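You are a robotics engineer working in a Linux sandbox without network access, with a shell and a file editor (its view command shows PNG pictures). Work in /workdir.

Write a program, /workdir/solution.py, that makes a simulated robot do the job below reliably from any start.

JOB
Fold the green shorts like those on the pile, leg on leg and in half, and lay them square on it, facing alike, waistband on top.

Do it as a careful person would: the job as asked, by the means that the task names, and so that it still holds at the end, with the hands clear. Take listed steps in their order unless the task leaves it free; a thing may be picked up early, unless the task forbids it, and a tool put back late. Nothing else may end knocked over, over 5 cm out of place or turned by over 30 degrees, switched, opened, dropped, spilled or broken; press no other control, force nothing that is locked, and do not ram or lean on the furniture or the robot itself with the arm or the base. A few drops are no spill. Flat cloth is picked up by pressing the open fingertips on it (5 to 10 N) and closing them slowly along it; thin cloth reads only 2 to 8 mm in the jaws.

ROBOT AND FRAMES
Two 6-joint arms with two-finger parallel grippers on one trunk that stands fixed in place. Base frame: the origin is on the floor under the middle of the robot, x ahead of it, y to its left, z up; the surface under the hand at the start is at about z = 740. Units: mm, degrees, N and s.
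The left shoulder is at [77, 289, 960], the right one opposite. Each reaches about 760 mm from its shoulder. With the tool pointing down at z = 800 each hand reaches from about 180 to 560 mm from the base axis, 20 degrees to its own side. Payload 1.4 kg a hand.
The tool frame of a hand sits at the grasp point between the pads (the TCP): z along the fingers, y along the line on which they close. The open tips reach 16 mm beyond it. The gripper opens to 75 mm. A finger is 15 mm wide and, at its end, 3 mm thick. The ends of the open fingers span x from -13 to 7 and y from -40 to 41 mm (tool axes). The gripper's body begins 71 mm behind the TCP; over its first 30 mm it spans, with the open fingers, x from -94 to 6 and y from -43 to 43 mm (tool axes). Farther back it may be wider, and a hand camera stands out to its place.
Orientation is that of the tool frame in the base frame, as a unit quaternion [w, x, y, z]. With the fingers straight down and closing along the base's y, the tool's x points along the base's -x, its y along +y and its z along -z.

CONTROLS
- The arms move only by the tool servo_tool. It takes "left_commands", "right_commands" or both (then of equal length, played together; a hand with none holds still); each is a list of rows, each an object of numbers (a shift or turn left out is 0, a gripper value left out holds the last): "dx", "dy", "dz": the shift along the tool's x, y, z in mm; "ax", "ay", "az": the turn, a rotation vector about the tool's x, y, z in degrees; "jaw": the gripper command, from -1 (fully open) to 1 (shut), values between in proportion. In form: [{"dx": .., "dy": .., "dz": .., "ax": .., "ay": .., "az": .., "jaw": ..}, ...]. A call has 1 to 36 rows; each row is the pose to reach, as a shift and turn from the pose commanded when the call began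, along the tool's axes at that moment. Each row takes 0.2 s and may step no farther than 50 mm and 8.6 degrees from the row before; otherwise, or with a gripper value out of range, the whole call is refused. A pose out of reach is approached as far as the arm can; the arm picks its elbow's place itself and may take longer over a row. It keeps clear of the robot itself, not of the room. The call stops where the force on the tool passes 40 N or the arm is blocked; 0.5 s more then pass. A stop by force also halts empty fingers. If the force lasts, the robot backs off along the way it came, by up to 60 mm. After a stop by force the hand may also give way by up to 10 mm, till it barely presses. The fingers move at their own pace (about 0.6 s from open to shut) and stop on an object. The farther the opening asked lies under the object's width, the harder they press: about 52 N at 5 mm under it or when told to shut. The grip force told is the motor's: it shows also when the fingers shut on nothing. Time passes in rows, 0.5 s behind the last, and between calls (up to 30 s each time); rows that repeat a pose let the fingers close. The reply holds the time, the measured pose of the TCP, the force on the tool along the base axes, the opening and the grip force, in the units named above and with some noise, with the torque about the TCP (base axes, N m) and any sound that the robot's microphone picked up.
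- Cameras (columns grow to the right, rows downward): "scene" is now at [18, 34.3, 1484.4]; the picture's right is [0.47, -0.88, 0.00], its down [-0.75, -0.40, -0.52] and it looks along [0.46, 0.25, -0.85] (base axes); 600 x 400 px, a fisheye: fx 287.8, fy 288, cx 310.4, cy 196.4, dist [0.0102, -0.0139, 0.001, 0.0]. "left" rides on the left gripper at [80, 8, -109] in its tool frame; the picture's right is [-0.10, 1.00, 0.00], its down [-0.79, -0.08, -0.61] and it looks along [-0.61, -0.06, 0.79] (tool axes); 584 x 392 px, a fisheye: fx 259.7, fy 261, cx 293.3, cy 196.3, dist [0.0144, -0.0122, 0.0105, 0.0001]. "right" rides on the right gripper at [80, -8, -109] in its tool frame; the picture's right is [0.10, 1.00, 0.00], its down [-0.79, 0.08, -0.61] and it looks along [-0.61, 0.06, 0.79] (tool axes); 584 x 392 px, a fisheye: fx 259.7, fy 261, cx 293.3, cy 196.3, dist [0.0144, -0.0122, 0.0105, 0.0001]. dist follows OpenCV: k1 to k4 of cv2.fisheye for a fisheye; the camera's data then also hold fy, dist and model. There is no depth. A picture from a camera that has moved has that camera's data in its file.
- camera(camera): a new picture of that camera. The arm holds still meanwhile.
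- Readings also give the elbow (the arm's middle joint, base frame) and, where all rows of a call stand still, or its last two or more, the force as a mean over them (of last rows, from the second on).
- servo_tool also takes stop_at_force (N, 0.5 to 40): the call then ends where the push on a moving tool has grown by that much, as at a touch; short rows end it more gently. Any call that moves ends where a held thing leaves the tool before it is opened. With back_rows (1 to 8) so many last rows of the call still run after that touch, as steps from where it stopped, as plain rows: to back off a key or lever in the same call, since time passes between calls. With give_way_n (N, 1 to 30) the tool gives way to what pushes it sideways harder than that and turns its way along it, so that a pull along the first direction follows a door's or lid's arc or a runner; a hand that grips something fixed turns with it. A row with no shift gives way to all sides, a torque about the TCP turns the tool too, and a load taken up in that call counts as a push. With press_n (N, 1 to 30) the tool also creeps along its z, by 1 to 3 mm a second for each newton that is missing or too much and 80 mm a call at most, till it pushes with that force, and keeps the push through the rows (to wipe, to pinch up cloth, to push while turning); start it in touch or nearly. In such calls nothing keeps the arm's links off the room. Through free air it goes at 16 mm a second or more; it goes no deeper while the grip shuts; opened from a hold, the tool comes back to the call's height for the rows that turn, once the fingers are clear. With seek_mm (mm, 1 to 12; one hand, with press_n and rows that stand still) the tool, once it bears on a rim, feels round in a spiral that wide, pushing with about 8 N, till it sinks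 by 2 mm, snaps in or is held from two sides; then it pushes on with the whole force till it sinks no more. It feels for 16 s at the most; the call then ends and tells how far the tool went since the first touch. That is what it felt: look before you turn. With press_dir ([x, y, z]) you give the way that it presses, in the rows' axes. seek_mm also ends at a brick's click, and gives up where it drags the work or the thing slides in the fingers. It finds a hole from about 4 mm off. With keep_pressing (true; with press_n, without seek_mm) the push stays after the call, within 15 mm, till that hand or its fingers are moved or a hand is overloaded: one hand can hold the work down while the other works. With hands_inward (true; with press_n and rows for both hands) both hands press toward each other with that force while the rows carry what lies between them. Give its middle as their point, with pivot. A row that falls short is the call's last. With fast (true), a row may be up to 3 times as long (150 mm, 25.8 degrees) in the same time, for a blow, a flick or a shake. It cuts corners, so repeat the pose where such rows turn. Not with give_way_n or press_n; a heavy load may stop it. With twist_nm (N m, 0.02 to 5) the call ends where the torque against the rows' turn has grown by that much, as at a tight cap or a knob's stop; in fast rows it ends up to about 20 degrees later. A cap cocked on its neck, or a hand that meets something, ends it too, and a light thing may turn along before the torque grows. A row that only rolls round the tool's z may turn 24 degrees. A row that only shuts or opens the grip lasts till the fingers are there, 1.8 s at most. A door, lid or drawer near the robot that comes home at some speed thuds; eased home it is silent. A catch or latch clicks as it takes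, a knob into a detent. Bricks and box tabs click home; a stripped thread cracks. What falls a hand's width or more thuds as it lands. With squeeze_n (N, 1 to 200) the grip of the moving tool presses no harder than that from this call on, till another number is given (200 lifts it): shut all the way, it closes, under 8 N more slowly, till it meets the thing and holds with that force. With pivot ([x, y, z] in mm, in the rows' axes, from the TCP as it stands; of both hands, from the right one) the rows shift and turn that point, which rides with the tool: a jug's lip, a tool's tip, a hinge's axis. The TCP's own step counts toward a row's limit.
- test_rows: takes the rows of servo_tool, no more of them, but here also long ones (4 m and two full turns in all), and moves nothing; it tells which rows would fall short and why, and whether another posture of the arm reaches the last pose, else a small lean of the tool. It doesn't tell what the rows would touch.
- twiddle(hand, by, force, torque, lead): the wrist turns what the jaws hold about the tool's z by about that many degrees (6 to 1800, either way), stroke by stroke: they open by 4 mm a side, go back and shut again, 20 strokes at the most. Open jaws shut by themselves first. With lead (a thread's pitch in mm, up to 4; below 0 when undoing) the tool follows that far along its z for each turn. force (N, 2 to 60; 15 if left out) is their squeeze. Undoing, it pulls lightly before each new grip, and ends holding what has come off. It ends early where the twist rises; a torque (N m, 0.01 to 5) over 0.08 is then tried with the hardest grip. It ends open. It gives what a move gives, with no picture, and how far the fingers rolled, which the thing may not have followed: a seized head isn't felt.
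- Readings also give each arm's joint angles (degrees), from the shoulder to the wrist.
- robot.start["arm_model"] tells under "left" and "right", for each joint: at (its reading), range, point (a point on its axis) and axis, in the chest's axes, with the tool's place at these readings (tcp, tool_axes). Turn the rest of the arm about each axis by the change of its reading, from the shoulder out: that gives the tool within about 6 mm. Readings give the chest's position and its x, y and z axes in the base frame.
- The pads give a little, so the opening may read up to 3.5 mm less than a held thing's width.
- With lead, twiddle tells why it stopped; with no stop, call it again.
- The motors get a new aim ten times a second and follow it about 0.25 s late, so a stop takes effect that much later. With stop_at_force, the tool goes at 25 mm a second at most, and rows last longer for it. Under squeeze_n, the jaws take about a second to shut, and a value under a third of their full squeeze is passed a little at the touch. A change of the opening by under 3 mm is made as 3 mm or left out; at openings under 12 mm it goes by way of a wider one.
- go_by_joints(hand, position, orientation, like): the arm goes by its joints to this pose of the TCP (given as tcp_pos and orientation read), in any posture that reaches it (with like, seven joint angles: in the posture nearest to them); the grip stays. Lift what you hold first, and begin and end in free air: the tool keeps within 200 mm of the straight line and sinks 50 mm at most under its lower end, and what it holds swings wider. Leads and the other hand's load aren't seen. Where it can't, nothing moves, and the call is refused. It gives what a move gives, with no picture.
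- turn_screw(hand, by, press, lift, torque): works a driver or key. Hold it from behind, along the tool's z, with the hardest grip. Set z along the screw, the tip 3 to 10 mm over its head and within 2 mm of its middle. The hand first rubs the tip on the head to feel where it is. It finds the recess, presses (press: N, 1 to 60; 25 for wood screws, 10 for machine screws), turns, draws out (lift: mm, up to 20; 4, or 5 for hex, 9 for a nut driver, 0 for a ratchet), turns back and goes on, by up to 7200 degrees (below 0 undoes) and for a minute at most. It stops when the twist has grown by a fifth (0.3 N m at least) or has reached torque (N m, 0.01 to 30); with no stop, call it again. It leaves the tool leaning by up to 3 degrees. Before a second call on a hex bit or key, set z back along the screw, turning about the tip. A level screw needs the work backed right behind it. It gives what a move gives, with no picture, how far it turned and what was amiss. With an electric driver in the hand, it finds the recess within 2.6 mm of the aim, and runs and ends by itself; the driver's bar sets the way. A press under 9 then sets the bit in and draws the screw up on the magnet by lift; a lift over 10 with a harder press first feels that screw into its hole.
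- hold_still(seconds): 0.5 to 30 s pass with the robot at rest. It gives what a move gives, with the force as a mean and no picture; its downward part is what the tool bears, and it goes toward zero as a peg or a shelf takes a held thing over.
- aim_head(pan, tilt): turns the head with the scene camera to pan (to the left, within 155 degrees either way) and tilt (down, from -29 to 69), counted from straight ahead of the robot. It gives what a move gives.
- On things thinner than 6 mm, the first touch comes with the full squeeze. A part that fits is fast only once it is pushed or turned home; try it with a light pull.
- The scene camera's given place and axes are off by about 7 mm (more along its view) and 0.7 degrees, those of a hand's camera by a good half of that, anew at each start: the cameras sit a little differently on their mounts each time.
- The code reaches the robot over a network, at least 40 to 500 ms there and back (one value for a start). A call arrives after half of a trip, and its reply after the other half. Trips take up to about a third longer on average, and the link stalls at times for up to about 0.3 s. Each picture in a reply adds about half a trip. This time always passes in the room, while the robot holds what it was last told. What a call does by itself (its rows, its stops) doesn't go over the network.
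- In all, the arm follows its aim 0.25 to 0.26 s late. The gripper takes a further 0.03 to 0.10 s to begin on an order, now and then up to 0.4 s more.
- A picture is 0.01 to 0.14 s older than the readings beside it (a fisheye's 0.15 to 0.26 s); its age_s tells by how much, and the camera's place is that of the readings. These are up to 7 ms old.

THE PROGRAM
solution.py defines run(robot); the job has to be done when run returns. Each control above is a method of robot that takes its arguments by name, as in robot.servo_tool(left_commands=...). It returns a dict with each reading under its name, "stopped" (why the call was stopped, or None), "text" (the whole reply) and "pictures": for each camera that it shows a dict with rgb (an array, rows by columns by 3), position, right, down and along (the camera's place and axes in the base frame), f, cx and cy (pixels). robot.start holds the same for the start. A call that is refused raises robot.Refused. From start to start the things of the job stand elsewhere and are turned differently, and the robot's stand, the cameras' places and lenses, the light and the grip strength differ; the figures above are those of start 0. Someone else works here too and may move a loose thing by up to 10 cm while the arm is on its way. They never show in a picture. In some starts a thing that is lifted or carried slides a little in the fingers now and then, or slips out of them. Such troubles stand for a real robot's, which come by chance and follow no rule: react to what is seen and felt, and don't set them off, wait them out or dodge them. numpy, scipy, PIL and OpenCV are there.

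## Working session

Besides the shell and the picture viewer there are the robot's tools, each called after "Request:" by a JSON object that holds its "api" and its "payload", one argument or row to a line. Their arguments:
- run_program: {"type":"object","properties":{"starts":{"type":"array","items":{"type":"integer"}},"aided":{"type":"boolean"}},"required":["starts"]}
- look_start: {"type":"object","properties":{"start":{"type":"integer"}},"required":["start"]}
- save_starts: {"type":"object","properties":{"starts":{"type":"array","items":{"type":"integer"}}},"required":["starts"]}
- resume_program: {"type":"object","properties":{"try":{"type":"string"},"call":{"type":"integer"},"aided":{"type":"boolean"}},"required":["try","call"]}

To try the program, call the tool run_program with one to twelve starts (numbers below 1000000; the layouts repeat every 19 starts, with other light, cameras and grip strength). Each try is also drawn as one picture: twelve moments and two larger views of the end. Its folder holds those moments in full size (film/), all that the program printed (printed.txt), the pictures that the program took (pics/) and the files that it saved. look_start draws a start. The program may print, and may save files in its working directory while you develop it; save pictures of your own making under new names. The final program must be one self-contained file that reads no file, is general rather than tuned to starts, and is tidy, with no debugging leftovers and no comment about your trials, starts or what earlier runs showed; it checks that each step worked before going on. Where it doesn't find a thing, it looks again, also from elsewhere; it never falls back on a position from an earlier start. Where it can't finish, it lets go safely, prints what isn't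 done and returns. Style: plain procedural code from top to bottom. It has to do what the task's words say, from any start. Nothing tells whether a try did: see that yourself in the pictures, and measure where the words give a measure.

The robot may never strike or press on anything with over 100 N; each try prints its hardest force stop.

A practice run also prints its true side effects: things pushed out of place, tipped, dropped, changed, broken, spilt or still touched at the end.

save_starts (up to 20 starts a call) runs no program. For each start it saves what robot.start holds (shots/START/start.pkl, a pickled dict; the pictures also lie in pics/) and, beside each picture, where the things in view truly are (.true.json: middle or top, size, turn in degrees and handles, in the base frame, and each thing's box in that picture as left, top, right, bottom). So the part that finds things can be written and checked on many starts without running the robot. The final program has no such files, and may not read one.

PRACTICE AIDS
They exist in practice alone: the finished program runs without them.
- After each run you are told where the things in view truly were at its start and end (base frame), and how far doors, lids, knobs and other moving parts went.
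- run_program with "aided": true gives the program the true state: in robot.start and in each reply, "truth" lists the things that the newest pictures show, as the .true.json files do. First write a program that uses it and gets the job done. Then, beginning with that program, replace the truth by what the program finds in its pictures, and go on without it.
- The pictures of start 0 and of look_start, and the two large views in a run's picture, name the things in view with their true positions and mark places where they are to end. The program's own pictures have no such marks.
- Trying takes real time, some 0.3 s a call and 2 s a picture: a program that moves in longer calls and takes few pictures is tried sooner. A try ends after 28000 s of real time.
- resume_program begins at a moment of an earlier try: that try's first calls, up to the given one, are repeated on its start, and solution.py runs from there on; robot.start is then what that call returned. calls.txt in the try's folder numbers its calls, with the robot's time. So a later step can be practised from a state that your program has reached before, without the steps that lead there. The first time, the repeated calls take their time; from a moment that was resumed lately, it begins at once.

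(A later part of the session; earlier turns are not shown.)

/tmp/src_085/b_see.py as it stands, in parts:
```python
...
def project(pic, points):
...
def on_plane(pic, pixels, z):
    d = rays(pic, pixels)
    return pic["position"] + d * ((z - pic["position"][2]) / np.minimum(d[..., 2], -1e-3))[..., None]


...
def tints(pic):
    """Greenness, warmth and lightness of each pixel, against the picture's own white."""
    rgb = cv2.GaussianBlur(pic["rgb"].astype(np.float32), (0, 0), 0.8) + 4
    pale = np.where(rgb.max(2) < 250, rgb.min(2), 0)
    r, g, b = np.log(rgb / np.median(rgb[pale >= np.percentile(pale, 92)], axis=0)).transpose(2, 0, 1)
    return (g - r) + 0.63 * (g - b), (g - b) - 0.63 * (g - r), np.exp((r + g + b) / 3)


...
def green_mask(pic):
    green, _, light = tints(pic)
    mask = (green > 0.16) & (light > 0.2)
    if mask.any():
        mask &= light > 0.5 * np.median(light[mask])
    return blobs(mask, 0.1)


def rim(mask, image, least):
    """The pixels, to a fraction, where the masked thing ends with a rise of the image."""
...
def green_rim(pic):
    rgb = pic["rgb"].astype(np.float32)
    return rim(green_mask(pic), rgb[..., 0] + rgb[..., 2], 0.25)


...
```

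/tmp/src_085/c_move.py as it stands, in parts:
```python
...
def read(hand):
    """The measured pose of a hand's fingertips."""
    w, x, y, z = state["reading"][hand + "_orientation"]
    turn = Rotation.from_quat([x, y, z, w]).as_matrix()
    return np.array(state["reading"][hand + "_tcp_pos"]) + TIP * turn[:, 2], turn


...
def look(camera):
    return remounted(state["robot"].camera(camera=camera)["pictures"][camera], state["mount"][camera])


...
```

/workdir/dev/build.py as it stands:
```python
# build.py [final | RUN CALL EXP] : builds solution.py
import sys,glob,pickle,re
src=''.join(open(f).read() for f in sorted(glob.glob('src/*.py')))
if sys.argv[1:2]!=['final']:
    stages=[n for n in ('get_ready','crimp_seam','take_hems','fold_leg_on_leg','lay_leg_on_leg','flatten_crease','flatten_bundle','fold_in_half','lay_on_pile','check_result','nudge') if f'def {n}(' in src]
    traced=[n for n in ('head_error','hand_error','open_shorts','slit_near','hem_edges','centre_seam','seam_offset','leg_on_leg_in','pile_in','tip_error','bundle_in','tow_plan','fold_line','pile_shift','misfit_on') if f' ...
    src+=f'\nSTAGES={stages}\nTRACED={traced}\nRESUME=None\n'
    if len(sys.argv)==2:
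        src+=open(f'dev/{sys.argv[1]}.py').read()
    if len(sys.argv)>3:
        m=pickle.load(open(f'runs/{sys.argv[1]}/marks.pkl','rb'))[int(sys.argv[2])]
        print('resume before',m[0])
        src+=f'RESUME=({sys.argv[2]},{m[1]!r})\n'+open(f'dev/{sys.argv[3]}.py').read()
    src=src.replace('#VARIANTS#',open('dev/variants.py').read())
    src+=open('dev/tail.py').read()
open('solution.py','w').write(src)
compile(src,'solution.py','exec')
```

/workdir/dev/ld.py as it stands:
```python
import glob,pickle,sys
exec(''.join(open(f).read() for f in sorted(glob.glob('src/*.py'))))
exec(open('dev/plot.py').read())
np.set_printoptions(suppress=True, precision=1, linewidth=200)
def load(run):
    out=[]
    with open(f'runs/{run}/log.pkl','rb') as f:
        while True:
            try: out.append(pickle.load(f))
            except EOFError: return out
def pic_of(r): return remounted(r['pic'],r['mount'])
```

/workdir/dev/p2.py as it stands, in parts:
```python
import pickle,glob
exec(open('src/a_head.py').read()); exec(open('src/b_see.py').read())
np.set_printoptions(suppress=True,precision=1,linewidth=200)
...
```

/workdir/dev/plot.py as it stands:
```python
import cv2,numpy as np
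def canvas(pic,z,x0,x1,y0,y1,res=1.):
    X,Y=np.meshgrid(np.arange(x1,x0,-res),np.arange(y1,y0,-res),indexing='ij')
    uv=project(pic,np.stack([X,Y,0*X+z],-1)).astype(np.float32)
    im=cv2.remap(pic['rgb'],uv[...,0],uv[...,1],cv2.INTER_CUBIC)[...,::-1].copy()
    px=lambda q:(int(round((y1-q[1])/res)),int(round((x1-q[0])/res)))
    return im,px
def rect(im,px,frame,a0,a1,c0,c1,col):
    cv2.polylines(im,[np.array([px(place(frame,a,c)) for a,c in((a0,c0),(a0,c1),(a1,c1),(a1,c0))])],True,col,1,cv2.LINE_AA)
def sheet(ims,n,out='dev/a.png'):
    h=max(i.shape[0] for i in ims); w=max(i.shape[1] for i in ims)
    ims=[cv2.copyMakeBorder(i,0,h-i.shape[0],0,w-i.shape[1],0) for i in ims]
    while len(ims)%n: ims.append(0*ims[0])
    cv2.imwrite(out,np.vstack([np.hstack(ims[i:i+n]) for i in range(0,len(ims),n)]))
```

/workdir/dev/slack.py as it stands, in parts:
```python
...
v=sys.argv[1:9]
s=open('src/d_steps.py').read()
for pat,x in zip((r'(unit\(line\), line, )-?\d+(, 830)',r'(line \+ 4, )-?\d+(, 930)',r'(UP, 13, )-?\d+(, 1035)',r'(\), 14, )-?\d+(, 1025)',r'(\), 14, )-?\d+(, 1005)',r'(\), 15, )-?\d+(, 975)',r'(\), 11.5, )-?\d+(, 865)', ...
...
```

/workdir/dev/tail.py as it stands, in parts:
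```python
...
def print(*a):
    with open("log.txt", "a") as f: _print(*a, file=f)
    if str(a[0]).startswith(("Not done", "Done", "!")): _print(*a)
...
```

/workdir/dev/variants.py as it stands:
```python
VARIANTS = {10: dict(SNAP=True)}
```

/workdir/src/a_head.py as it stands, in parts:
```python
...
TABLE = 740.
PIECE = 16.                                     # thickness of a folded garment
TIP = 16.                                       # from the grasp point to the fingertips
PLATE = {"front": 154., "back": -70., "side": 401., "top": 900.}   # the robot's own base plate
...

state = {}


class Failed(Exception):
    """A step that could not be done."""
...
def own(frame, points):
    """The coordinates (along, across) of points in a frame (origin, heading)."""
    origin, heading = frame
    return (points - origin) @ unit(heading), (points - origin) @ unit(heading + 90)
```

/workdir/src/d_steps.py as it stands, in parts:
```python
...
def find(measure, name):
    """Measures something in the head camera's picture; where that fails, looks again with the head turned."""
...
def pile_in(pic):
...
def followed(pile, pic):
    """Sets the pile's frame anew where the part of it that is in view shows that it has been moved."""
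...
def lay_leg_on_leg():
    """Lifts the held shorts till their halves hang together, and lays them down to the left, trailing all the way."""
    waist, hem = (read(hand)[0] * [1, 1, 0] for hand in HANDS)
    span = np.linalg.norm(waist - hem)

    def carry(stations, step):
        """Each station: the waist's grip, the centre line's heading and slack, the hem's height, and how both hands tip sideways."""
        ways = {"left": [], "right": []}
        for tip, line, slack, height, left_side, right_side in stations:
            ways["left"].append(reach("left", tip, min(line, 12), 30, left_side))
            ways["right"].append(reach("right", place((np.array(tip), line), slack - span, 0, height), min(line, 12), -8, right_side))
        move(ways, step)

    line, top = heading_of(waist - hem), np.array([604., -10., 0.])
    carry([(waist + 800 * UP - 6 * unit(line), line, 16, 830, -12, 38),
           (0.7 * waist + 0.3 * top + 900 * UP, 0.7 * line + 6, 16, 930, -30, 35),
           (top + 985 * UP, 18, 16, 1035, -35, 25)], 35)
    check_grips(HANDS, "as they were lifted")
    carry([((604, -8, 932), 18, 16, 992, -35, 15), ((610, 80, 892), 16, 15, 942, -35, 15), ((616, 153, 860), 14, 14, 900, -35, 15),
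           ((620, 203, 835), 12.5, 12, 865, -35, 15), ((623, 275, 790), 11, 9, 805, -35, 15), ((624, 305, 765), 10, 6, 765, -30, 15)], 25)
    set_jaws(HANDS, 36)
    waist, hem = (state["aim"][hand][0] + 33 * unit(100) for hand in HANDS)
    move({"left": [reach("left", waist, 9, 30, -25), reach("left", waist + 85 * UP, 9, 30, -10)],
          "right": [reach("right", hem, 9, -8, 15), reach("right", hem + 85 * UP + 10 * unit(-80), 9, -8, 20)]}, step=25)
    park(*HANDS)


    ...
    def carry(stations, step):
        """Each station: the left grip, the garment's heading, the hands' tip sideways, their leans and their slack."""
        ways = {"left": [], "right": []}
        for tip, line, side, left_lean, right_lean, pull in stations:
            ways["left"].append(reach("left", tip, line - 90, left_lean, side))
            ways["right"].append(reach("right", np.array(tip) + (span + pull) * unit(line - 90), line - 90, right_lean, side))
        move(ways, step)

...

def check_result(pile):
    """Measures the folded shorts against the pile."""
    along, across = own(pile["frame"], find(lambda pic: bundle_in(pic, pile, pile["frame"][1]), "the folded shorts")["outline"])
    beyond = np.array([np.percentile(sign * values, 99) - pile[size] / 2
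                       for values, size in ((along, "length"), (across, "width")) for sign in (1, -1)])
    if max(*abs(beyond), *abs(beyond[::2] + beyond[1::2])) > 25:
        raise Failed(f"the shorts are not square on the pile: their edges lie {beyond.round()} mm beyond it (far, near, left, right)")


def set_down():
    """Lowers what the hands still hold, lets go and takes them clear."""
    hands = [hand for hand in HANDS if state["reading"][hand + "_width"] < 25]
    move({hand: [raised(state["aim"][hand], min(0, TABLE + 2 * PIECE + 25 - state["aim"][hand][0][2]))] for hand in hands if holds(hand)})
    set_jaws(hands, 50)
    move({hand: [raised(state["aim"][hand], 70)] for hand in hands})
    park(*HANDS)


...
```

View /workdir/dev/a.png

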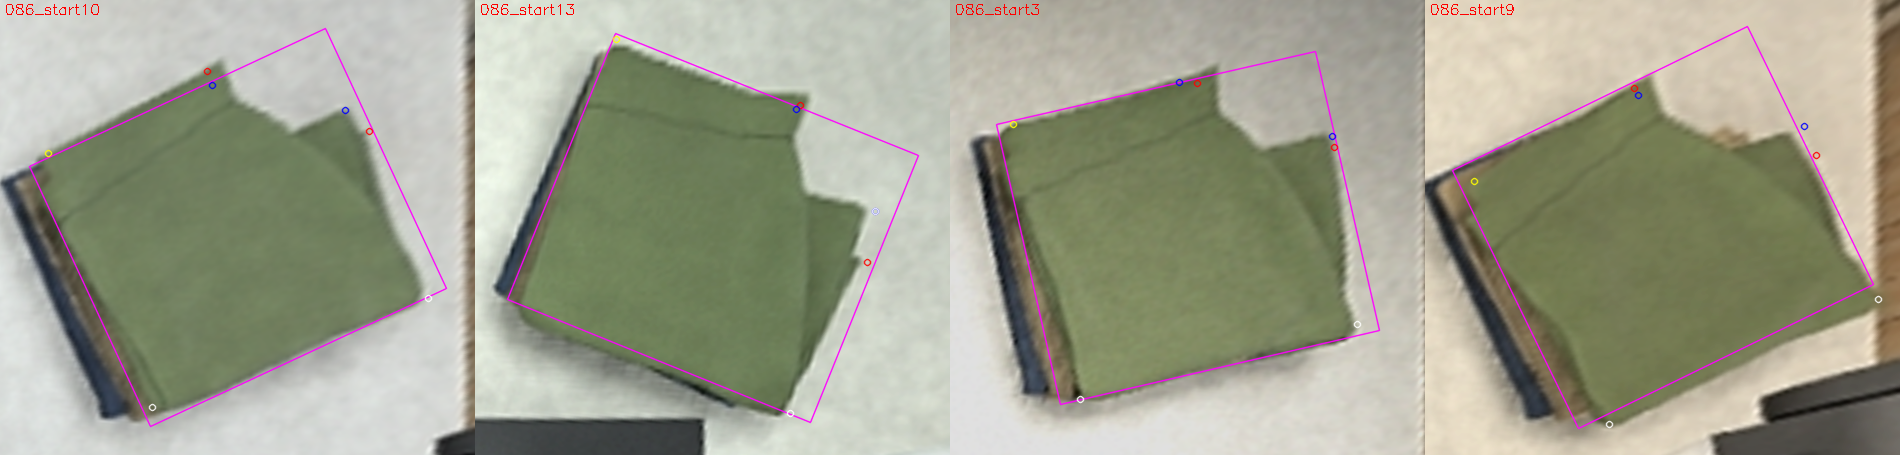

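```bash
cd /workdir; cp -r src /tmp/src_086; cat > dev/e30.py <<'E'
exec(open('dev/ld.py').read())
for f in sorted(sum([glob.glob(f'runs/{p}*/log.pkl') for p in sys.argv[1].split(',')],[])):
    d=f[5:-8]; A=load(d); L=[r for r in A if r['cam']=='scene']
    if L[-1]['stage'] not in ('check_result','flatten_bundle'): continue
    pile=pile_in(pic_of([r for r in L if r['stage']=='flatten_crease'][-1]))
    T={t['name']:t for q in A for t in q['truth'] or []}
    b=T['folded beige shorts']; fr=(np.array(b['centre'],float),b['yaw']+90); t=T['green shorts']
    a,c=own(fr,np.array([*t['own_corners'],t['neck'],*t['corners']],float)); true=np.array([a.max()-139,-a.min()-139,c.max()-158.5,-c.min()-158.5])
    pic=pic_of(L[-1]); px=rim(green_mask(pic),-tints(pic)[0],0.2); out=[]
    for z in (776,792):
        a,c=own(pile['frame'],on_plane(pic,px,z)); out.append([np.percentile(a,98)-pile['length']/2,np.percentile(-a,98)-pile['length']/2,np.percentile(c,98)-pile['width']/2,np.percentile(-c,98)-pile['width']/2])
    m=np.min(out,0)
    print(d,round(fr[1]),'true',true.round(),'seen',m.round(),'diff',(m-true).round(),'pile',np.round(own(fr,pile['frame'][0])),round(pile['length']),round(pile['width']))
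E
python3 dev/e30.py 084,085,086
cat > dev/e31.py <<'E'
exec(open('dev/ld.py').read())
L=[r for r in load(sys.argv[1]) if r['stage']==sys.argv[2] and r['cam']=='scene']; ims=[]
for r in L:
    t=[t for t in r['truth'] if t['name']=='green shorts'][0]; state['reading']=r['reading']
    print(read('left')[0].round(),t['own_corners'],t['neck'])
    im=r['pic']['rgb'][...,::-1][20:300,100:440].copy(); im=cv2.resize(im,None,fx=1.8,fy=1.8,interpolation=cv2.INTER_CUBIC)
    for q,col in zip(t['own_corners'],[(255,0,0),(0,0,255),(0,0,255),(255,0,0)]):
        u=project(pic_of(r),q); cv2.circle(im,(int((u[0]-100)*1.8),int((u[1]-20)*1.8)),4,col,1)
    ims.append(im)
sheet(ims,3)
E
python3 dev/e31.py 086_start10 lay_leg_on_leg
```

```text
084_start1 8 true [-5. 26. -8. -1.] seen [-14.  26.  -4.  -4.] diff [-9. -1.  5. -3.] pile [1. 7.] 269 299
084_start6 -14 true [  7.  24. -31.  24.] seen [ -5.  28. -28.   1.] diff [-12.   3.   3. -23.] pile [1. 4.] 269 301
084_start9 26 true [ 35.   7. -19.  29.] seen [ 28.   1. -14. -13.] diff [ -8.  -6.   5. -42.] pile [2. 6.] 272 300
085_start10 25 true [ 34. -40. -13.  -7.] seen [ 20. -29.  -8. -17.] diff [-14.  12.   4.  -9.] pile [2. 4.] 273 302
085_start3 13 true [ 26. -15. -45.  -9.] seen [ 15. -12. -31.   4.] diff [-11.   3.  14.  13.] pile [2. 3.] 272 302
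085_start6 -14 true [ 12. -12. -15.   7.] seen [-3. -8. -5. -8.] diff [-14.   4.  10. -15.] pile [2. 4.] 269 301
085_start9 26 true [ 16. -25. -21.  -6.] seen [ 15. -21.  -8. -11.] diff [-1.  5. 13. -5.] pile [1. 7.] 272 299
086_start10 25 true [ 11.   1. -10.  -4.] seen [  8.   1.   3. -16.] diff [ -3.  -0.  13. -12.] pile [1. 4.] 272 302
086_start13 -22 true [ 2.  0. -4. -7.] seen [ -2.  16.   6. -15.] diff [-4. 16. 10. -9.] pile [1. 4.] 271 304
086_start3 13 true [ 0. -1. -9. -2.] seen [-5.  7.  6. -9.] diff [-5.  8. 14. -6.] pile [3. 4.] 272 301
086_start9 26 true [ -5.  16. -14.   8.] seen [-6. 22.  7. -5.] diff [ -1.   7.  21. -13.] pile [2. 6.] 272 300
[610.  39. 784.] [[128.0, 184.0, 752.0], [207.0, -250.0, 752.0], [682.0, -120.0, 746.0], [620.0, 215.0, 752.0]] [661.0, 55.0, 785.0]
[611.  26. 883.] [[131.0, 43.0, 746.0], [192.0, -191.0, 749.0], [668.0, -67.0, 743.0], [617.0, 123.0, 750.0]] [660.0, 43.0, 873.0]
[601.  -8. 969.] [[187.0, -113.0, 783.0], [184.0, -169.0, 792.0], [633.0, -27.0, 791.0], [599.0, 26.0, 774.0]] [648.0, 16.0, 957.0]
[598.  -7. 932.] [[175.0, -122.0, 749.0], [182.0, -174.0, 752.0], [636.0, -27.0, 754.0], [601.0, 23.0, 741.0]] [646.0, 12.0, 921.0]
[604.  80. 877.] [[166.0, -114.0, 741.0], [177.0, -144.0, 749.0], [654.0, -31.0, 742.0], [608.0, 46.0, 741.0]] [653.0, 94.0, 864.0]
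[612. 152. 851.] [[181.0, -72.0, 741.0], [194.0, -99.0, 754.0], [670.0, 18.0, 742.0], [632.0, 70.0, 741.0]] [661.0, 163.0, 840.0]
[618. 202. 839.] [[198.0, -42.0, 741.0], [211.0, -68.0, 756.0], [685.0, 61.0, 743.0], [650.0, 98.0, 741.0]] [669.0, 211.0, 831.0]
[620. 272. 791.] [[213.0, -13.0, 741.0], [228.0, -40.0, 755.0], [696.0, 111.0, 751.0], [668.0, 109.0, 741.0]] [671.0, 278.0, 784.0]
[623. 299. 769.] [[216.0, 9.0, 741.0], [231.0, -19.0, 754.0], [700.0, 130.0, 750.0], [673.0, 127.0, 742.0]] [674.0, 304.0, 762.0]
```

View /workdir/dev/a.png

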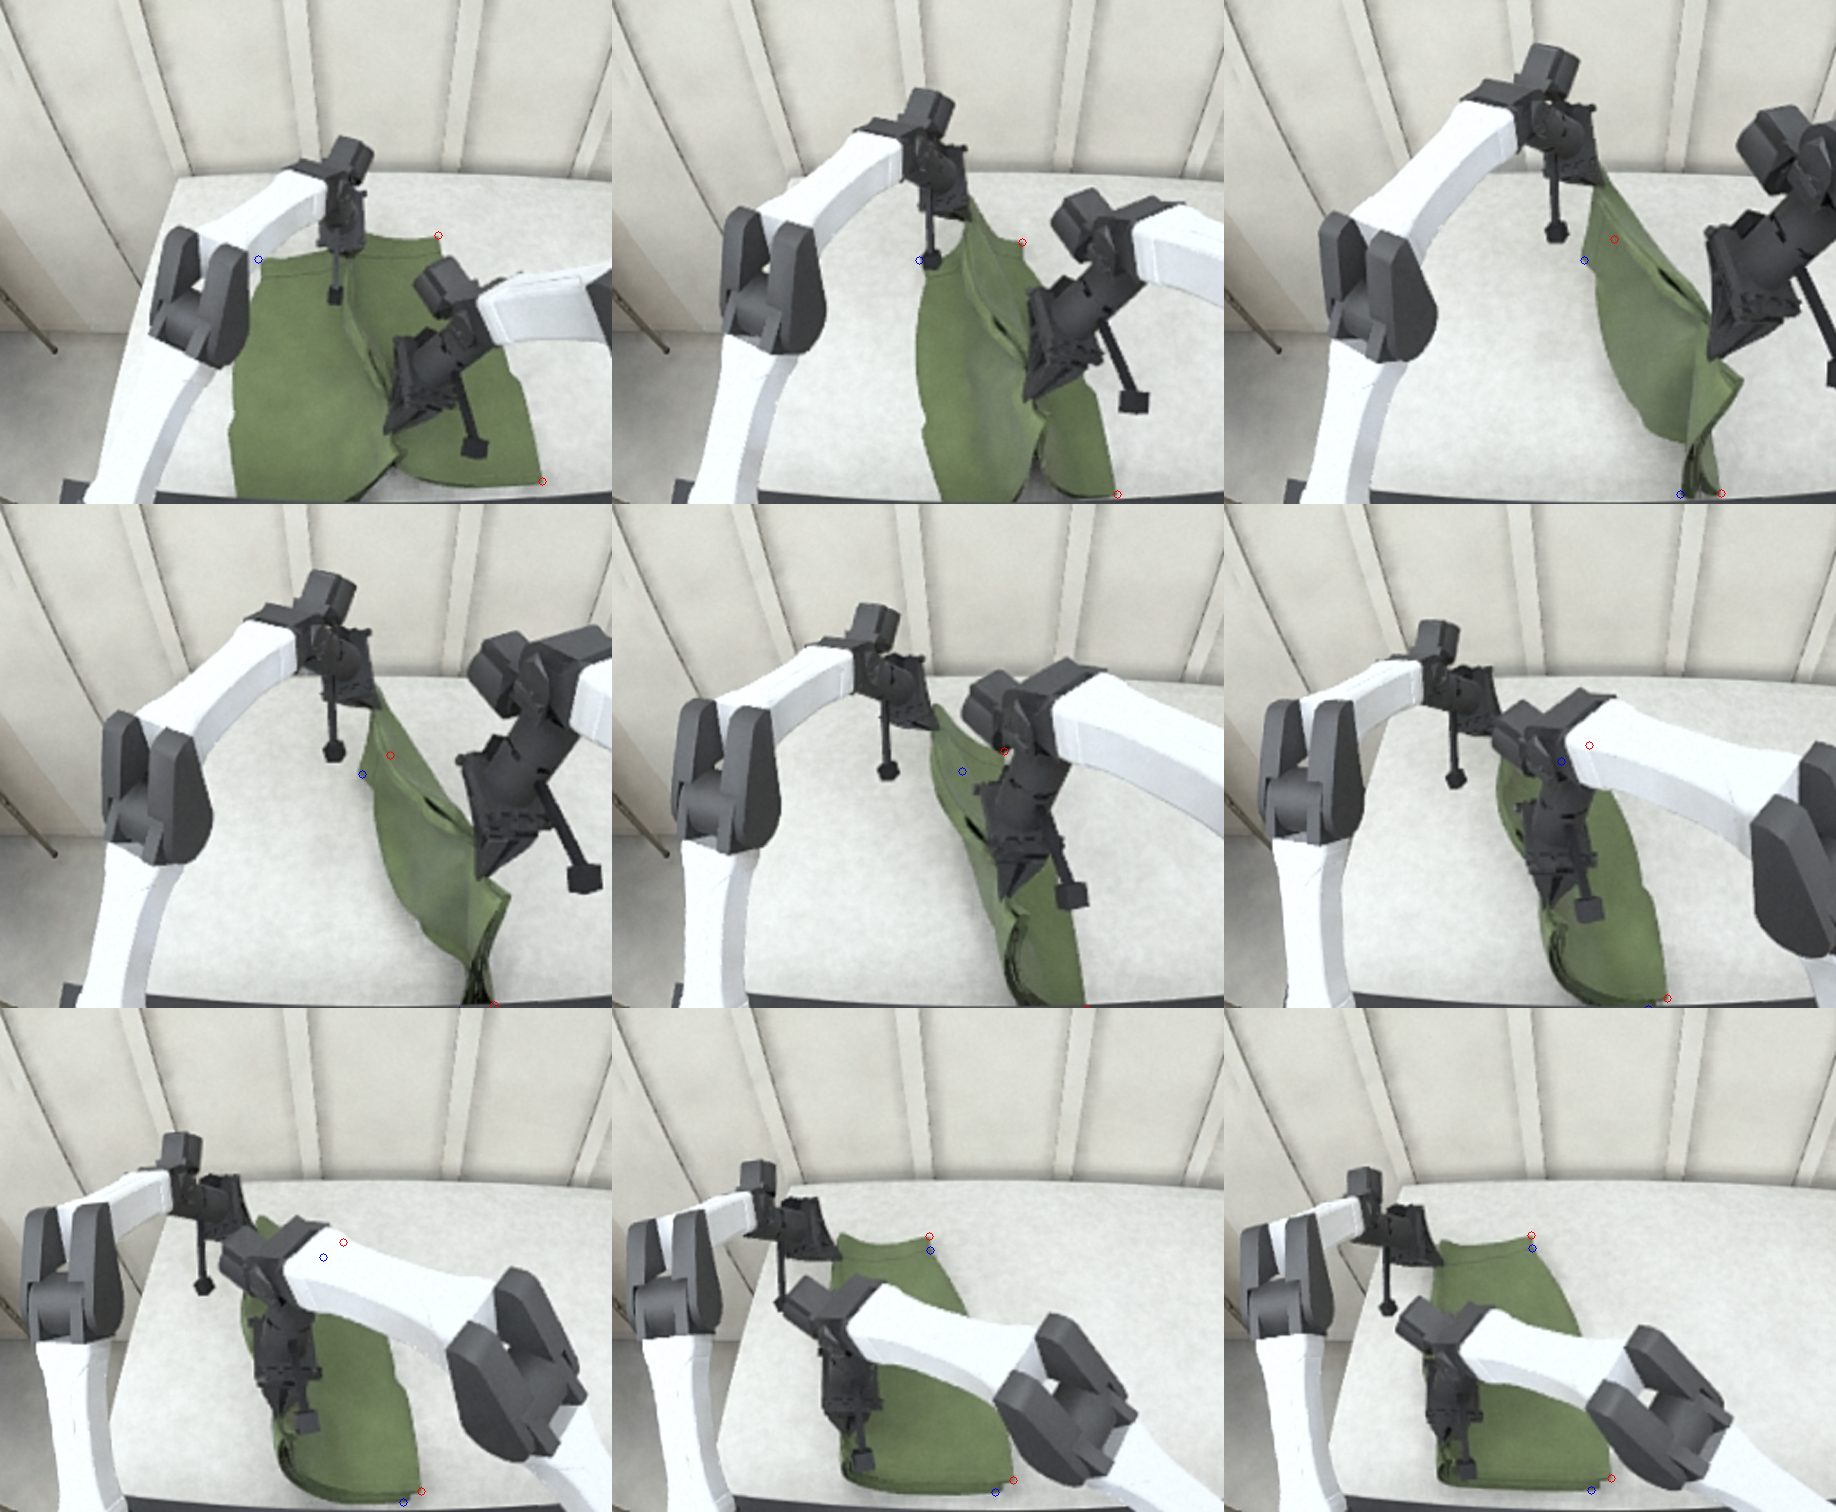

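```bash
cd /workdir; python3 - <<'E'
p='src/d_steps.py'; s=open(p).read()
a=s.index("def check_result("); b=s.index("def set_down(")
s=s[:a]+'''def check_result(pile):
    """Measures the folded shorts against the pile."""
    def outline(pic):
        points = on_plane(pic, green_rim(pic), TABLE + 2 * PIECE + 14)
        return own(followed(pile, pic)["frame"], points) if len(points) > 80 else None

    along, across = find(outline, "the folded shorts")
    beyond = np.array([np.percentile(sign * values, 98) - pile[size] / 2 - BULGE
                       for values, size in ((along, "length"), (across, "width")) for sign in (1, -1)])
    if max(*abs(beyond), *abs(beyond[::2] + beyond[1::2])) > 25:
        raise Failed(f"the shorts are not square on the pile: their edges lie {beyond.round()} mm beyond it (far, near, left, right)")


'''+s[b:]
s=s.replace("""    carry([((604, -8, 932), 18, 16, 992, -35, 15), ((610, 80, 892), 16, 15, 942, -35, 15), ((616, 153, 860), 14, 14, 900, -35, 15),
           ((620, 203, 835), 12.5""","""    carry([((604, -8, 932 + RAISE[0]), 18, 16, 992, -35, 15), ((610, 80, 892 + RAISE[1]), 16, 15, 942, -35, 15), ((616, 153, 860 + RAISE[2]), 14, 14, 900, -35, 15),
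           ((620, 203, 835 + RAISE[3]), 12.5""")
open(p,'w').write(s)
p='src/a_head.py'; s=open(p).read()
s=s.replace("TIP = 16. ","BULGE = 7.                                      # how much wider than the pile's top a garment on it looks, at each edge\nTIP = 16. ")
s=s.replace("\nstate = {}","RAISE = (26, 30, 24, 14)\n\nstate = {}")
open(p,'w').write(s)
E
python3 - <<'E'
s=open('/workdir/dev/e30.py').read()
s=s.replace("px=rim(green_mask(pic),-tints(pic)[0],0.2)","px=green_rim(pic)").replace("(776,792)","(786,)").replace("m=np.min(out,0)","m=np.min(out,0)-BULGE")
open('/workdir/dev/e30.py','w').write(s)
E
python3 dev/e30.py 084,085,086
cat > dev/x16.py <<'E'
def resumed(*a):
    lay_leg_on_leg()
    state["stage"] = "flatten_crease"
    look("scene")
E
grep -n "=====" runs/085_start10/log.txt | head; python3 dev/build.py 085_start10 60 x16
```

```text
084_start1 8 true [-5. 26. -8. -1.] seen [-14.  23.  -4.   1.] diff [-9. -3.  5.  3.] pile [1. 7.] 269 299
084_start6 -14 true [  7.  24. -31.  24.] seen [ -2.  23. -28.   4.] diff [-10.  -2.   3. -20.] pile [1. 4.] 269 301
084_start9 26 true [ 35.   7. -19.  29.] seen [26. -1. -6. -6.] diff [ -9.  -8.  13. -36.] pile [2. 6.] 272 300
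085_start10 25 true [ 34. -40. -13.  -7.] seen [ 18. -31.  -3. -12.] diff [-16.   9.  10.  -4.] pile [2. 4.] 273 302
085_start3 13 true [ 26. -15. -45.  -9.] seen [ 14. -16. -22.   7.] diff [-11.  -1.  22.  16.] pile [2. 3.] 272 302
085_start6 -14 true [ 12. -12. -15.   7.] seen [-0. -8. -6. -5.] diff [-12.   4.   9. -12.] pile [2. 4.] 269 301
085_start9 26 true [ 16. -25. -21.  -6.] seen [ 12. -25. -12.  -6.] diff [-4. -0.  9.  1.] pile [1. 7.] 272 299
086_start10 25 true [ 11.   1. -10.  -4.] seen [  5.  -3.  12. -11.] diff [-5. -4. 22. -7.] pile [1. 4.] 272 302
086_start13 -22 true [ 2.  0. -4. -7.] seen [ -1.  16.   7. -15.] diff [-3. 16. 11. -8.] pile [1. 4.] 271 304
086_start3 13 true [ 0. -1. -9. -2.] seen [-6.  3.  7. -5.] diff [-6.  4. 16. -3.] pile [3. 4.] 272 301
086_start9 26 true [ -5.  16. -14.   8.] seen [-8. 18. 13.  0.] diff [-2.  3. 27. -7.] pile [2. 6.] 272 300
1:===== get_ready after call 0
9:===== fold_leg_on_leg after call 3
20:===== crimp_seam after call 10
41:===== take_hems after call 24
91:===== lay_leg_on_leg after call 60
97:===== flatten_crease after call 65
120:===== fold_in_half after call 81
157:===== lay_on_pile after call 113
213:===== flatten_bundle after call 135
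224:===== check_result after call 143
resume before lay_leg_on_leg
```

Request:
{"api": "resume_program", "payload": {
  "try": "085_start10",
  "call": 60,
  "aided": true
}}

```text
start 10: the program ran to its end; ended at 120 s after 6 calls; force stops 0; side effects: none; picture: runs/087_start10/film.png
truly, at the start (base frame, mm): green shorts middle [490.0, -35.0, 743.0], its own corners (two of the hem, then the upper outer ends) [[199.0, 234.0, 746.0], [313.0, -390.0, 746.0], [763.0, -187.0, 747.0], [692.0, 199.0, 751.0]], the middle of its top edge [728.0, 8.0, 742.0], 100% lying open
truly, at the end (base frame, mm): green shorts middle [442.0, 167.0, 746.0], its own corners (two of the hem, then the upper outer ends) [[207.0, -2.0, 742.0], [221.0, -19.0, 768.0], [689.0, 129.0, 761.0], [675.0, 132.0, 742.0]], the middle of its top edge [667.0, 312.0, 747.0], 51% lying open; folded beige shorts middle [424.0, -669.0, 764.0], turned -65.0 degrees; folded blue shorts middle [406.0, -656.0, 748.0], turned -68.0 degrees
```

```bash
cd /workdir; python3 - <<'E'
p='src/d_steps.py'; s=open(p).read()
s=s.replace("932 + RAISE[0]","958").replace("892 + RAISE[1]","922").replace("860 + RAISE[2]","884").replace("835 + RAISE[3]","849")
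open(p,'w').write(s)
p='src/a_head.py'; s=open(p).read()
s=s.replace("RAISE = (26, 30, 24, 14)\n","")
open(p,'w').write(s)
E
echo 'VARIANTS = {}' > dev/variants.py; python3 dev/build.py y4; cp -r src /tmp/src_088
```

```text
(no output)
```

Request:
{"api": "run_program", "payload": {
  "starts": [114,118,119,121,122,125],
  "aided": true
}}

```text
start 114: the program ran to its end; ended at 261 s after 134 calls; force stops 0; side effects: none; picture: runs/088_start114/film.png
truly, at the start (base frame, mm): green shorts middle [463.0, 15.0, 743.0], its own corners (two of the hem, then the upper outer ends) [[242.0, 344.0, 746.0], [209.0, -289.0, 746.0], [694.0, -195.0, 747.0], [714.0, 197.0, 751.0]], the middle of its top edge [705.0, 3.0, 742.0], 100% lying open
truly, at the end (base frame, mm): green shorts middle [367.0, -578.0, 781.0], its own corners (two of the hem, then the upper outer ends) [[493.0, -705.0, 777.0], [456.0, -731.0, 773.0], [536.0, -574.0, 795.0], [526.0, -597.0, 776.0]], the middle of its top edge [487.0, -419.0, 774.0], 32% lying open; folded beige shorts middle [399.0, -587.0, 764.0], turned -78.0 degrees; folded blue shorts middle [394.0, -582.0, 748.0], turned -81.0 degrees
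truly, parts that move: radio volume knob turns from 0 (shut) to 270 (open) degrees: 0 at the start, 0 to 0 on the way, 0 at the end; radio tuning knob turns from 0 (shut) to 270 (open) degrees: 0 at the start, 0 to 0 on the way, 0 at the end
Done: the shorts lie folded on the pile.

start 118: the program ran to its end; ended at 266 s after 140 calls; force stops 0; side effects: none; picture: runs/088_start118/film.png
truly, at the start (base frame, mm): green shorts middle [506.0, 32.0, 743.0], its own corners (two of the hem, then the upper outer ends) [[250.0, 335.0, 746.0], [287.0, -298.0, 746.0], [759.0, -152.0, 747.0], [735.0, 240.0, 751.0]], the middle of its top edge [748.0, 46.0, 742.0], 100% lying open
truly, at the end (base frame, mm): green shorts middle [348.0, -515.0, 781.0], its own corners (two of the hem, then the upper outer ends) [[433.0, -664.0, 792.0], [423.0, -685.0, 771.0], [507.0, -560.0, 795.0], [509.0, -532.0, 774.0]], the middle of its top edge [483.0, -368.0, 788.0], 32% lying open; folded beige shorts middle [368.0, -527.0, 764.0], turned -85.0 degrees; folded blue shorts middle [361.0, -526.0, 748.0], turned -87.0 degrees
truly, parts that move: radio volume knob turns from 0 (shut) to 270 (open) degrees: 0 at the start, 0 to 0 on the way, 0 at the end; radio tuning knob turns from 0 (shut) to 270 (open) degrees: 0 at the start, 0 to 0 on the way, 0 at the end
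Done: the shorts lie folded on the pile.

start 119: the program ran to its end; ended at 269 s after 135 calls; force stops 0; side effects: none; picture: runs/088_start119/film.png
truly, at the start (base frame, mm): green shorts middle [432.0, 42.0, 743.0], its own corners (two of the hem, then the upper outer ends) [[167.0, 337.0, 746.0], [223.0, -295.0, 746.0], [690.0, -134.0, 747.0], [655.0, 257.0, 751.0]], the middle of its top edge [673.0, 63.0, 742.0], 100% lying open
truly, at the end (base frame, mm): green shorts middle [389.0, -516.0, 779.0], its own corners (two of the hem, then the upper outer ends) [[422.0, -697.0, 791.0], [413.0, -691.0, 774.0], [525.0, -601.0, 799.0], [551.0, -568.0, 781.0]], the middle of its top edge [559.0, -417.0, 788.0], 32% lying open; folded beige shorts middle [427.0, -542.0, 764.0], turned -103.0 degrees; folded blue shorts middle [425.0, -531.0, 748.0], turned -106.0 degrees
truly, parts that move: radio tuning knob turns from 0 (shut) to 270 (open) degrees: 0 at the start, 0 to 0 on the way, 0 at the end; radio volume knob turns from 0 (shut) to 270 (open) degrees: 0 at the start, 0 to 0 on the way, 0 at the end
Not done: the shorts are not square on the pile: their edges lie [-24.  39.  14.  -3.] mm beyond it (far, near, left, right)

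start 121: the program ran to its end; ended at 299 s after 135 calls; force stops 0; side effects: none; picture: runs/088_start121/film.png
truly, at the start (base frame, mm): green shorts middle [546.0, 83.0, 743.0], its own corners (two of the hem, then the upper outer ends) [[278.0, 375.0, 746.0], [340.0, -256.0, 746.0], [806.0, -91.0, 747.0], [767.0, 300.0, 751.0]], the middle of its top edge [787.0, 107.0, 742.0], 100% lying open
truly, at the end (base frame, mm): green shorts middle [391.0, -508.0, 780.0], its own corners (two of the hem, then the upper outer ends) [[487.0, -654.0, 784.0], [474.0, -675.0, 764.0], [558.0, -523.0, 793.0], [556.0, -492.0, 775.0]], the middle of its top edge [506.0, -339.0, 784.0], 33% lying open; folded beige shorts middle [420.0, -514.0, 764.0], turned -77.0 degrees; folded blue shorts middle [414.0, -509.0, 748.0], turned -80.0 degrees
truly, parts that move: radio volume knob turns from 0 (shut) to 270 (open) degrees: 0 at the start, 0 to 0 on the way, 0 at the end; radio tuning knob turns from 0 (shut) to 270 (open) degrees: 0 at the start, 0 to 0 on the way, 0 at the end
Done: the shorts lie folded on the pile.

start 122: the program ran to its end; ended at 309 s after 152 calls; force stops 0; side effects: none; picture: runs/088_start122/film.png
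truly, at the start (base frame, mm): green shorts middle [532.0, 133.0, 743.0], its own corners (two of the hem, then the upper outer ends) [[308.0, 460.0, 746.0], [281.0, -173.0, 746.0], [765.0, -76.0, 747.0], [781.0, 317.0, 751.0]], the middle of its top edge [774.0, 123.0, 742.0], 100% lying open
truly, at the end (base frame, mm): green shorts middle [414.0, -513.0, 780.0], its own corners (two of the hem, then the upper outer ends) [[537.0, -651.0, 776.0], [503.0, -671.0, 774.0], [573.0, -532.0, 800.0], [576.0, -512.0, 777.0]], the middle of its top edge [523.0, -347.0, 783.0], 33% lying open; folded beige shorts middle [448.0, -530.0, 764.0], turned -81.0 degrees
truly, parts that move: radio volume knob turns from 0 (shut) to 270 (open) degrees: 0 at the start, 0 to 0 on the way, 0 at the end; radio tuning knob turns from 0 (shut) to 270 (open) degrees: 0 at the start, 0 to 0 on the way, 0 at the end
Done: the shorts lie folded on the pile.

start 125: the program ran to its end; ended at 292 s after 157 calls; force stops 0; side effects: none; picture: runs/088_start125/film.png
truly, at the start (base frame, mm): green shorts middle [472.0, 43.0, 743.0], its own corners (two of the hem, then the upper outer ends) [[278.0, 389.0, 746.0], [195.0, -240.0, 746.0], [686.0, -185.0, 747.0], [736.0, 205.0, 751.0]], the middle of its top edge [712.0, 12.0, 742.0], 100% lying open
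truly, at the end (base frame, mm): green shorts middle [395.0, -631.0, 781.0], its own corners (two of the hem, then the upper outer ends) [[470.0, -796.0, 784.0], [448.0, -805.0, 760.0], [557.0, -658.0, 808.0], [559.0, -655.0, 775.0]], the middle of its top edge [538.0, -478.0, 779.0], 32% lying open; folded beige shorts middle [433.0, -637.0, 764.0], turned -86.0 degrees; folded blue shorts middle [426.0, -636.0, 748.0], turned -89.0 degrees
truly, parts that move: radio tuning knob turns from 0 (shut) to 270 (open) degrees: 0 at the start, 0 to 0 on the way, 0 at the end; radio volume knob turns from 0 (shut) to 270 (open) degrees: 0 at the start, 0 to 0 on the way, 0 at the end
Not done: the shorts are not square on the pile: their edges lie [-18.  29.  10.   2.] mm beyond it (far, near, left, right)
```

```bash
cd /workdir; ls runs | tail -8; python3 dev/d6.py 088 7 | cut -c1-190; python3 dev/fin.py 088 3 | cut -c1-220
```

```text
086_start9
087_start10
088_start114
088_start118
088_start119
088_start121
088_start122
088_start125
088_start114 12
   lay_o tip (  71, 110) neck ( 238, 392) z  1 seen ( 228, 413) h  20.3 seen  19.9 mid ( 125, 230) true a  -21..292 c   60..402 seen a  -16..297 c   59..403
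   lay_o tip (  -5,  60) neck ( 226, 305) z  1 seen ( 219, 327) h   7.6 seen   6.5 mid (  81, 173) true a  -43..247 c    5..315 seen a  -42..251 c   -4..325
   lay_o tip ( -49,  13) neck ( 193, 249) z  1 seen ( 188, 267) h   4.2 seen   2.3 mid (  42, 126) true a  -71..205 c  -46..258 seen a  -81..205 c  -55..270
   lay_o tip (-112, -99) neck ( 133, 164) z 33 seen ( 130, 181) h   6.9 seen   6.0 mid ( -14,  31) true a -136..153 c -136..173 seen a -137..159 c -134..175
   lay_o tip (-123,-106) neck ( 130, 152) z 34 seen ( 127, 168) h   4.9 seen   3.6 mid ( -21,  23) true a -140..144 c -145..160 seen a -141..150 c -138..164
   flatt tip             neck ( 124, 143) z 34 seen ( 120, 161) h   5.0 seen   4.5 mid ( -28,  14) true a -148..138 c -153..152 seen a -151..142 c -145..160
   check tip             neck ( 121, 146) z 34 seen ( 116, 170) h   5.5 seen   5.1 mid ( -29,  15) true a -153..137 c -153..156 seen a -156..138 c -144..170
088_start118 5
   lay_o tip (  94,  95) neck ( 231, 392) z 16 seen ( 222, 403) h  22.7 seen  22.7 mid ( 136, 215) true a  -16..303 c   41..392 seen a  -13..305 c   34..393
   lay_o tip (   8,  63) neck ( 239, 312) z 19 seen ( 232, 325) h   3.6 seen   3.9 mid (  95, 175) true a  -34..251 c   -6..316 seen a  -32..255 c    9..323
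   lay_o tip ( -44,  19) neck ( 208, 252) z 17 seen ( 200, 264) h  -1.9 seen  -1.8 mid (  54, 131) true a  -61..208 c  -49..257 seen a  -60..209 c  -37..268
   lay_o tip (-102,-108) neck ( 140, 163) z 51 seen ( 134, 180) h   4.6 seen   6.9 mid (  -4,  25) true a -133..155 c -145..170 seen a -133..163 c -135..174
   lay_o tip (-122,-116) neck ( 135, 143) z 51 seen ( 128, 161) h   1.3 seen   3.5 mid ( -16,  12) true a -140..141 c -162..148 seen a -138..143 c -148..159
   flatt tip             neck ( 135, 143) z 51 seen ( 128, 160) h   1.3 seen   3.2 mid ( -17,  13) true a -133..141 c -162..148 seen a -139..143 c -151..159
   check tip             neck ( 128, 148) z 48 seen ( 125, 168) h   2.1 seen   3.7 mid ( -19,  14) true a -138..140 c -162..155 seen a -144..140 c -148..163
088_start119 -13
   lay_o tip (  66,  56) neck ( 185, 369) z 16 seen ( 166, 389) h  25.5 seen  31.6 mid ( 102, 188) true a  -56..265 c   16..378 seen a  -48..278 c   15..377
   lay_o tip (  12,  33) neck ( 202, 310) z 17 seen ( 190, 332) h  12.1 seen  17.4 mid (  81, 156) true a  -58..244 c   -8..321 seen a  -54..250 c   -6..323
   lay_o tip ( -47,   9) neck ( 190, 247) z 14 seen ( 181, 268) h   1.6 seen   5.7 mid (  43, 119) true a  -73..202 c  -53..258 seen a  -82..207 c  -48..265
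088_start114 mid (-29,15) hems (67,-135) (26,-153) waist (137,-16) (122,-36) (121,146) fold (-153,138) (-143,-145) L 289 W 309 seen a -157..138 c -146..175 top 802.0
088_start118 mid (-19,14) hems (53,-142) (41,-162) waist (136,-45) (140,-17) (128,148) fold (-138,144) (-130,-145) L 278 W 317 seen a -146..140 c -148..165 top 802.0
088_start119 mid (-43,17) hems (30,-152) (20,-148) waist (109,-35) (127,3) (100,151) fold (-152,-145) (30,-152) L 295 W 315 seen a -176..128 c -153..172 top 799.0
088_start121 mid (-27,12) hems (34,-151) (16,-169) waist (132,-40) (137,-9) (123,151) fold (-155,133) (-153,-145) L 292 W 329 seen a -153..136 c -148..176 top 794.0
088_start122 mid (-31,22) hems (69,-133) (32,-148) waist (123,-22) (129,-2) (103,169) fold (-159,139) (-136,-142) L 289 W 317 seen a -162..128 c -135..179 top 802.0
088_start125 mid (-37,9) hems (26,-161) (3,-169) waist (122,-30) (124,-27) (116,151) fold (-158,136) (-163,-144) L 288 W 320 seen a -163..136 c -162..170 top 808.0Traceback (most recent call last):
  File "/workdir/dev/d6.py", line 14, in <module>
    B=bundle_in(pic_of(r),pile,tw+3)
  File "<string>", line 859, in bundle_in
  File "<string>", line 610, in followed
KeyError: 'outline'
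```

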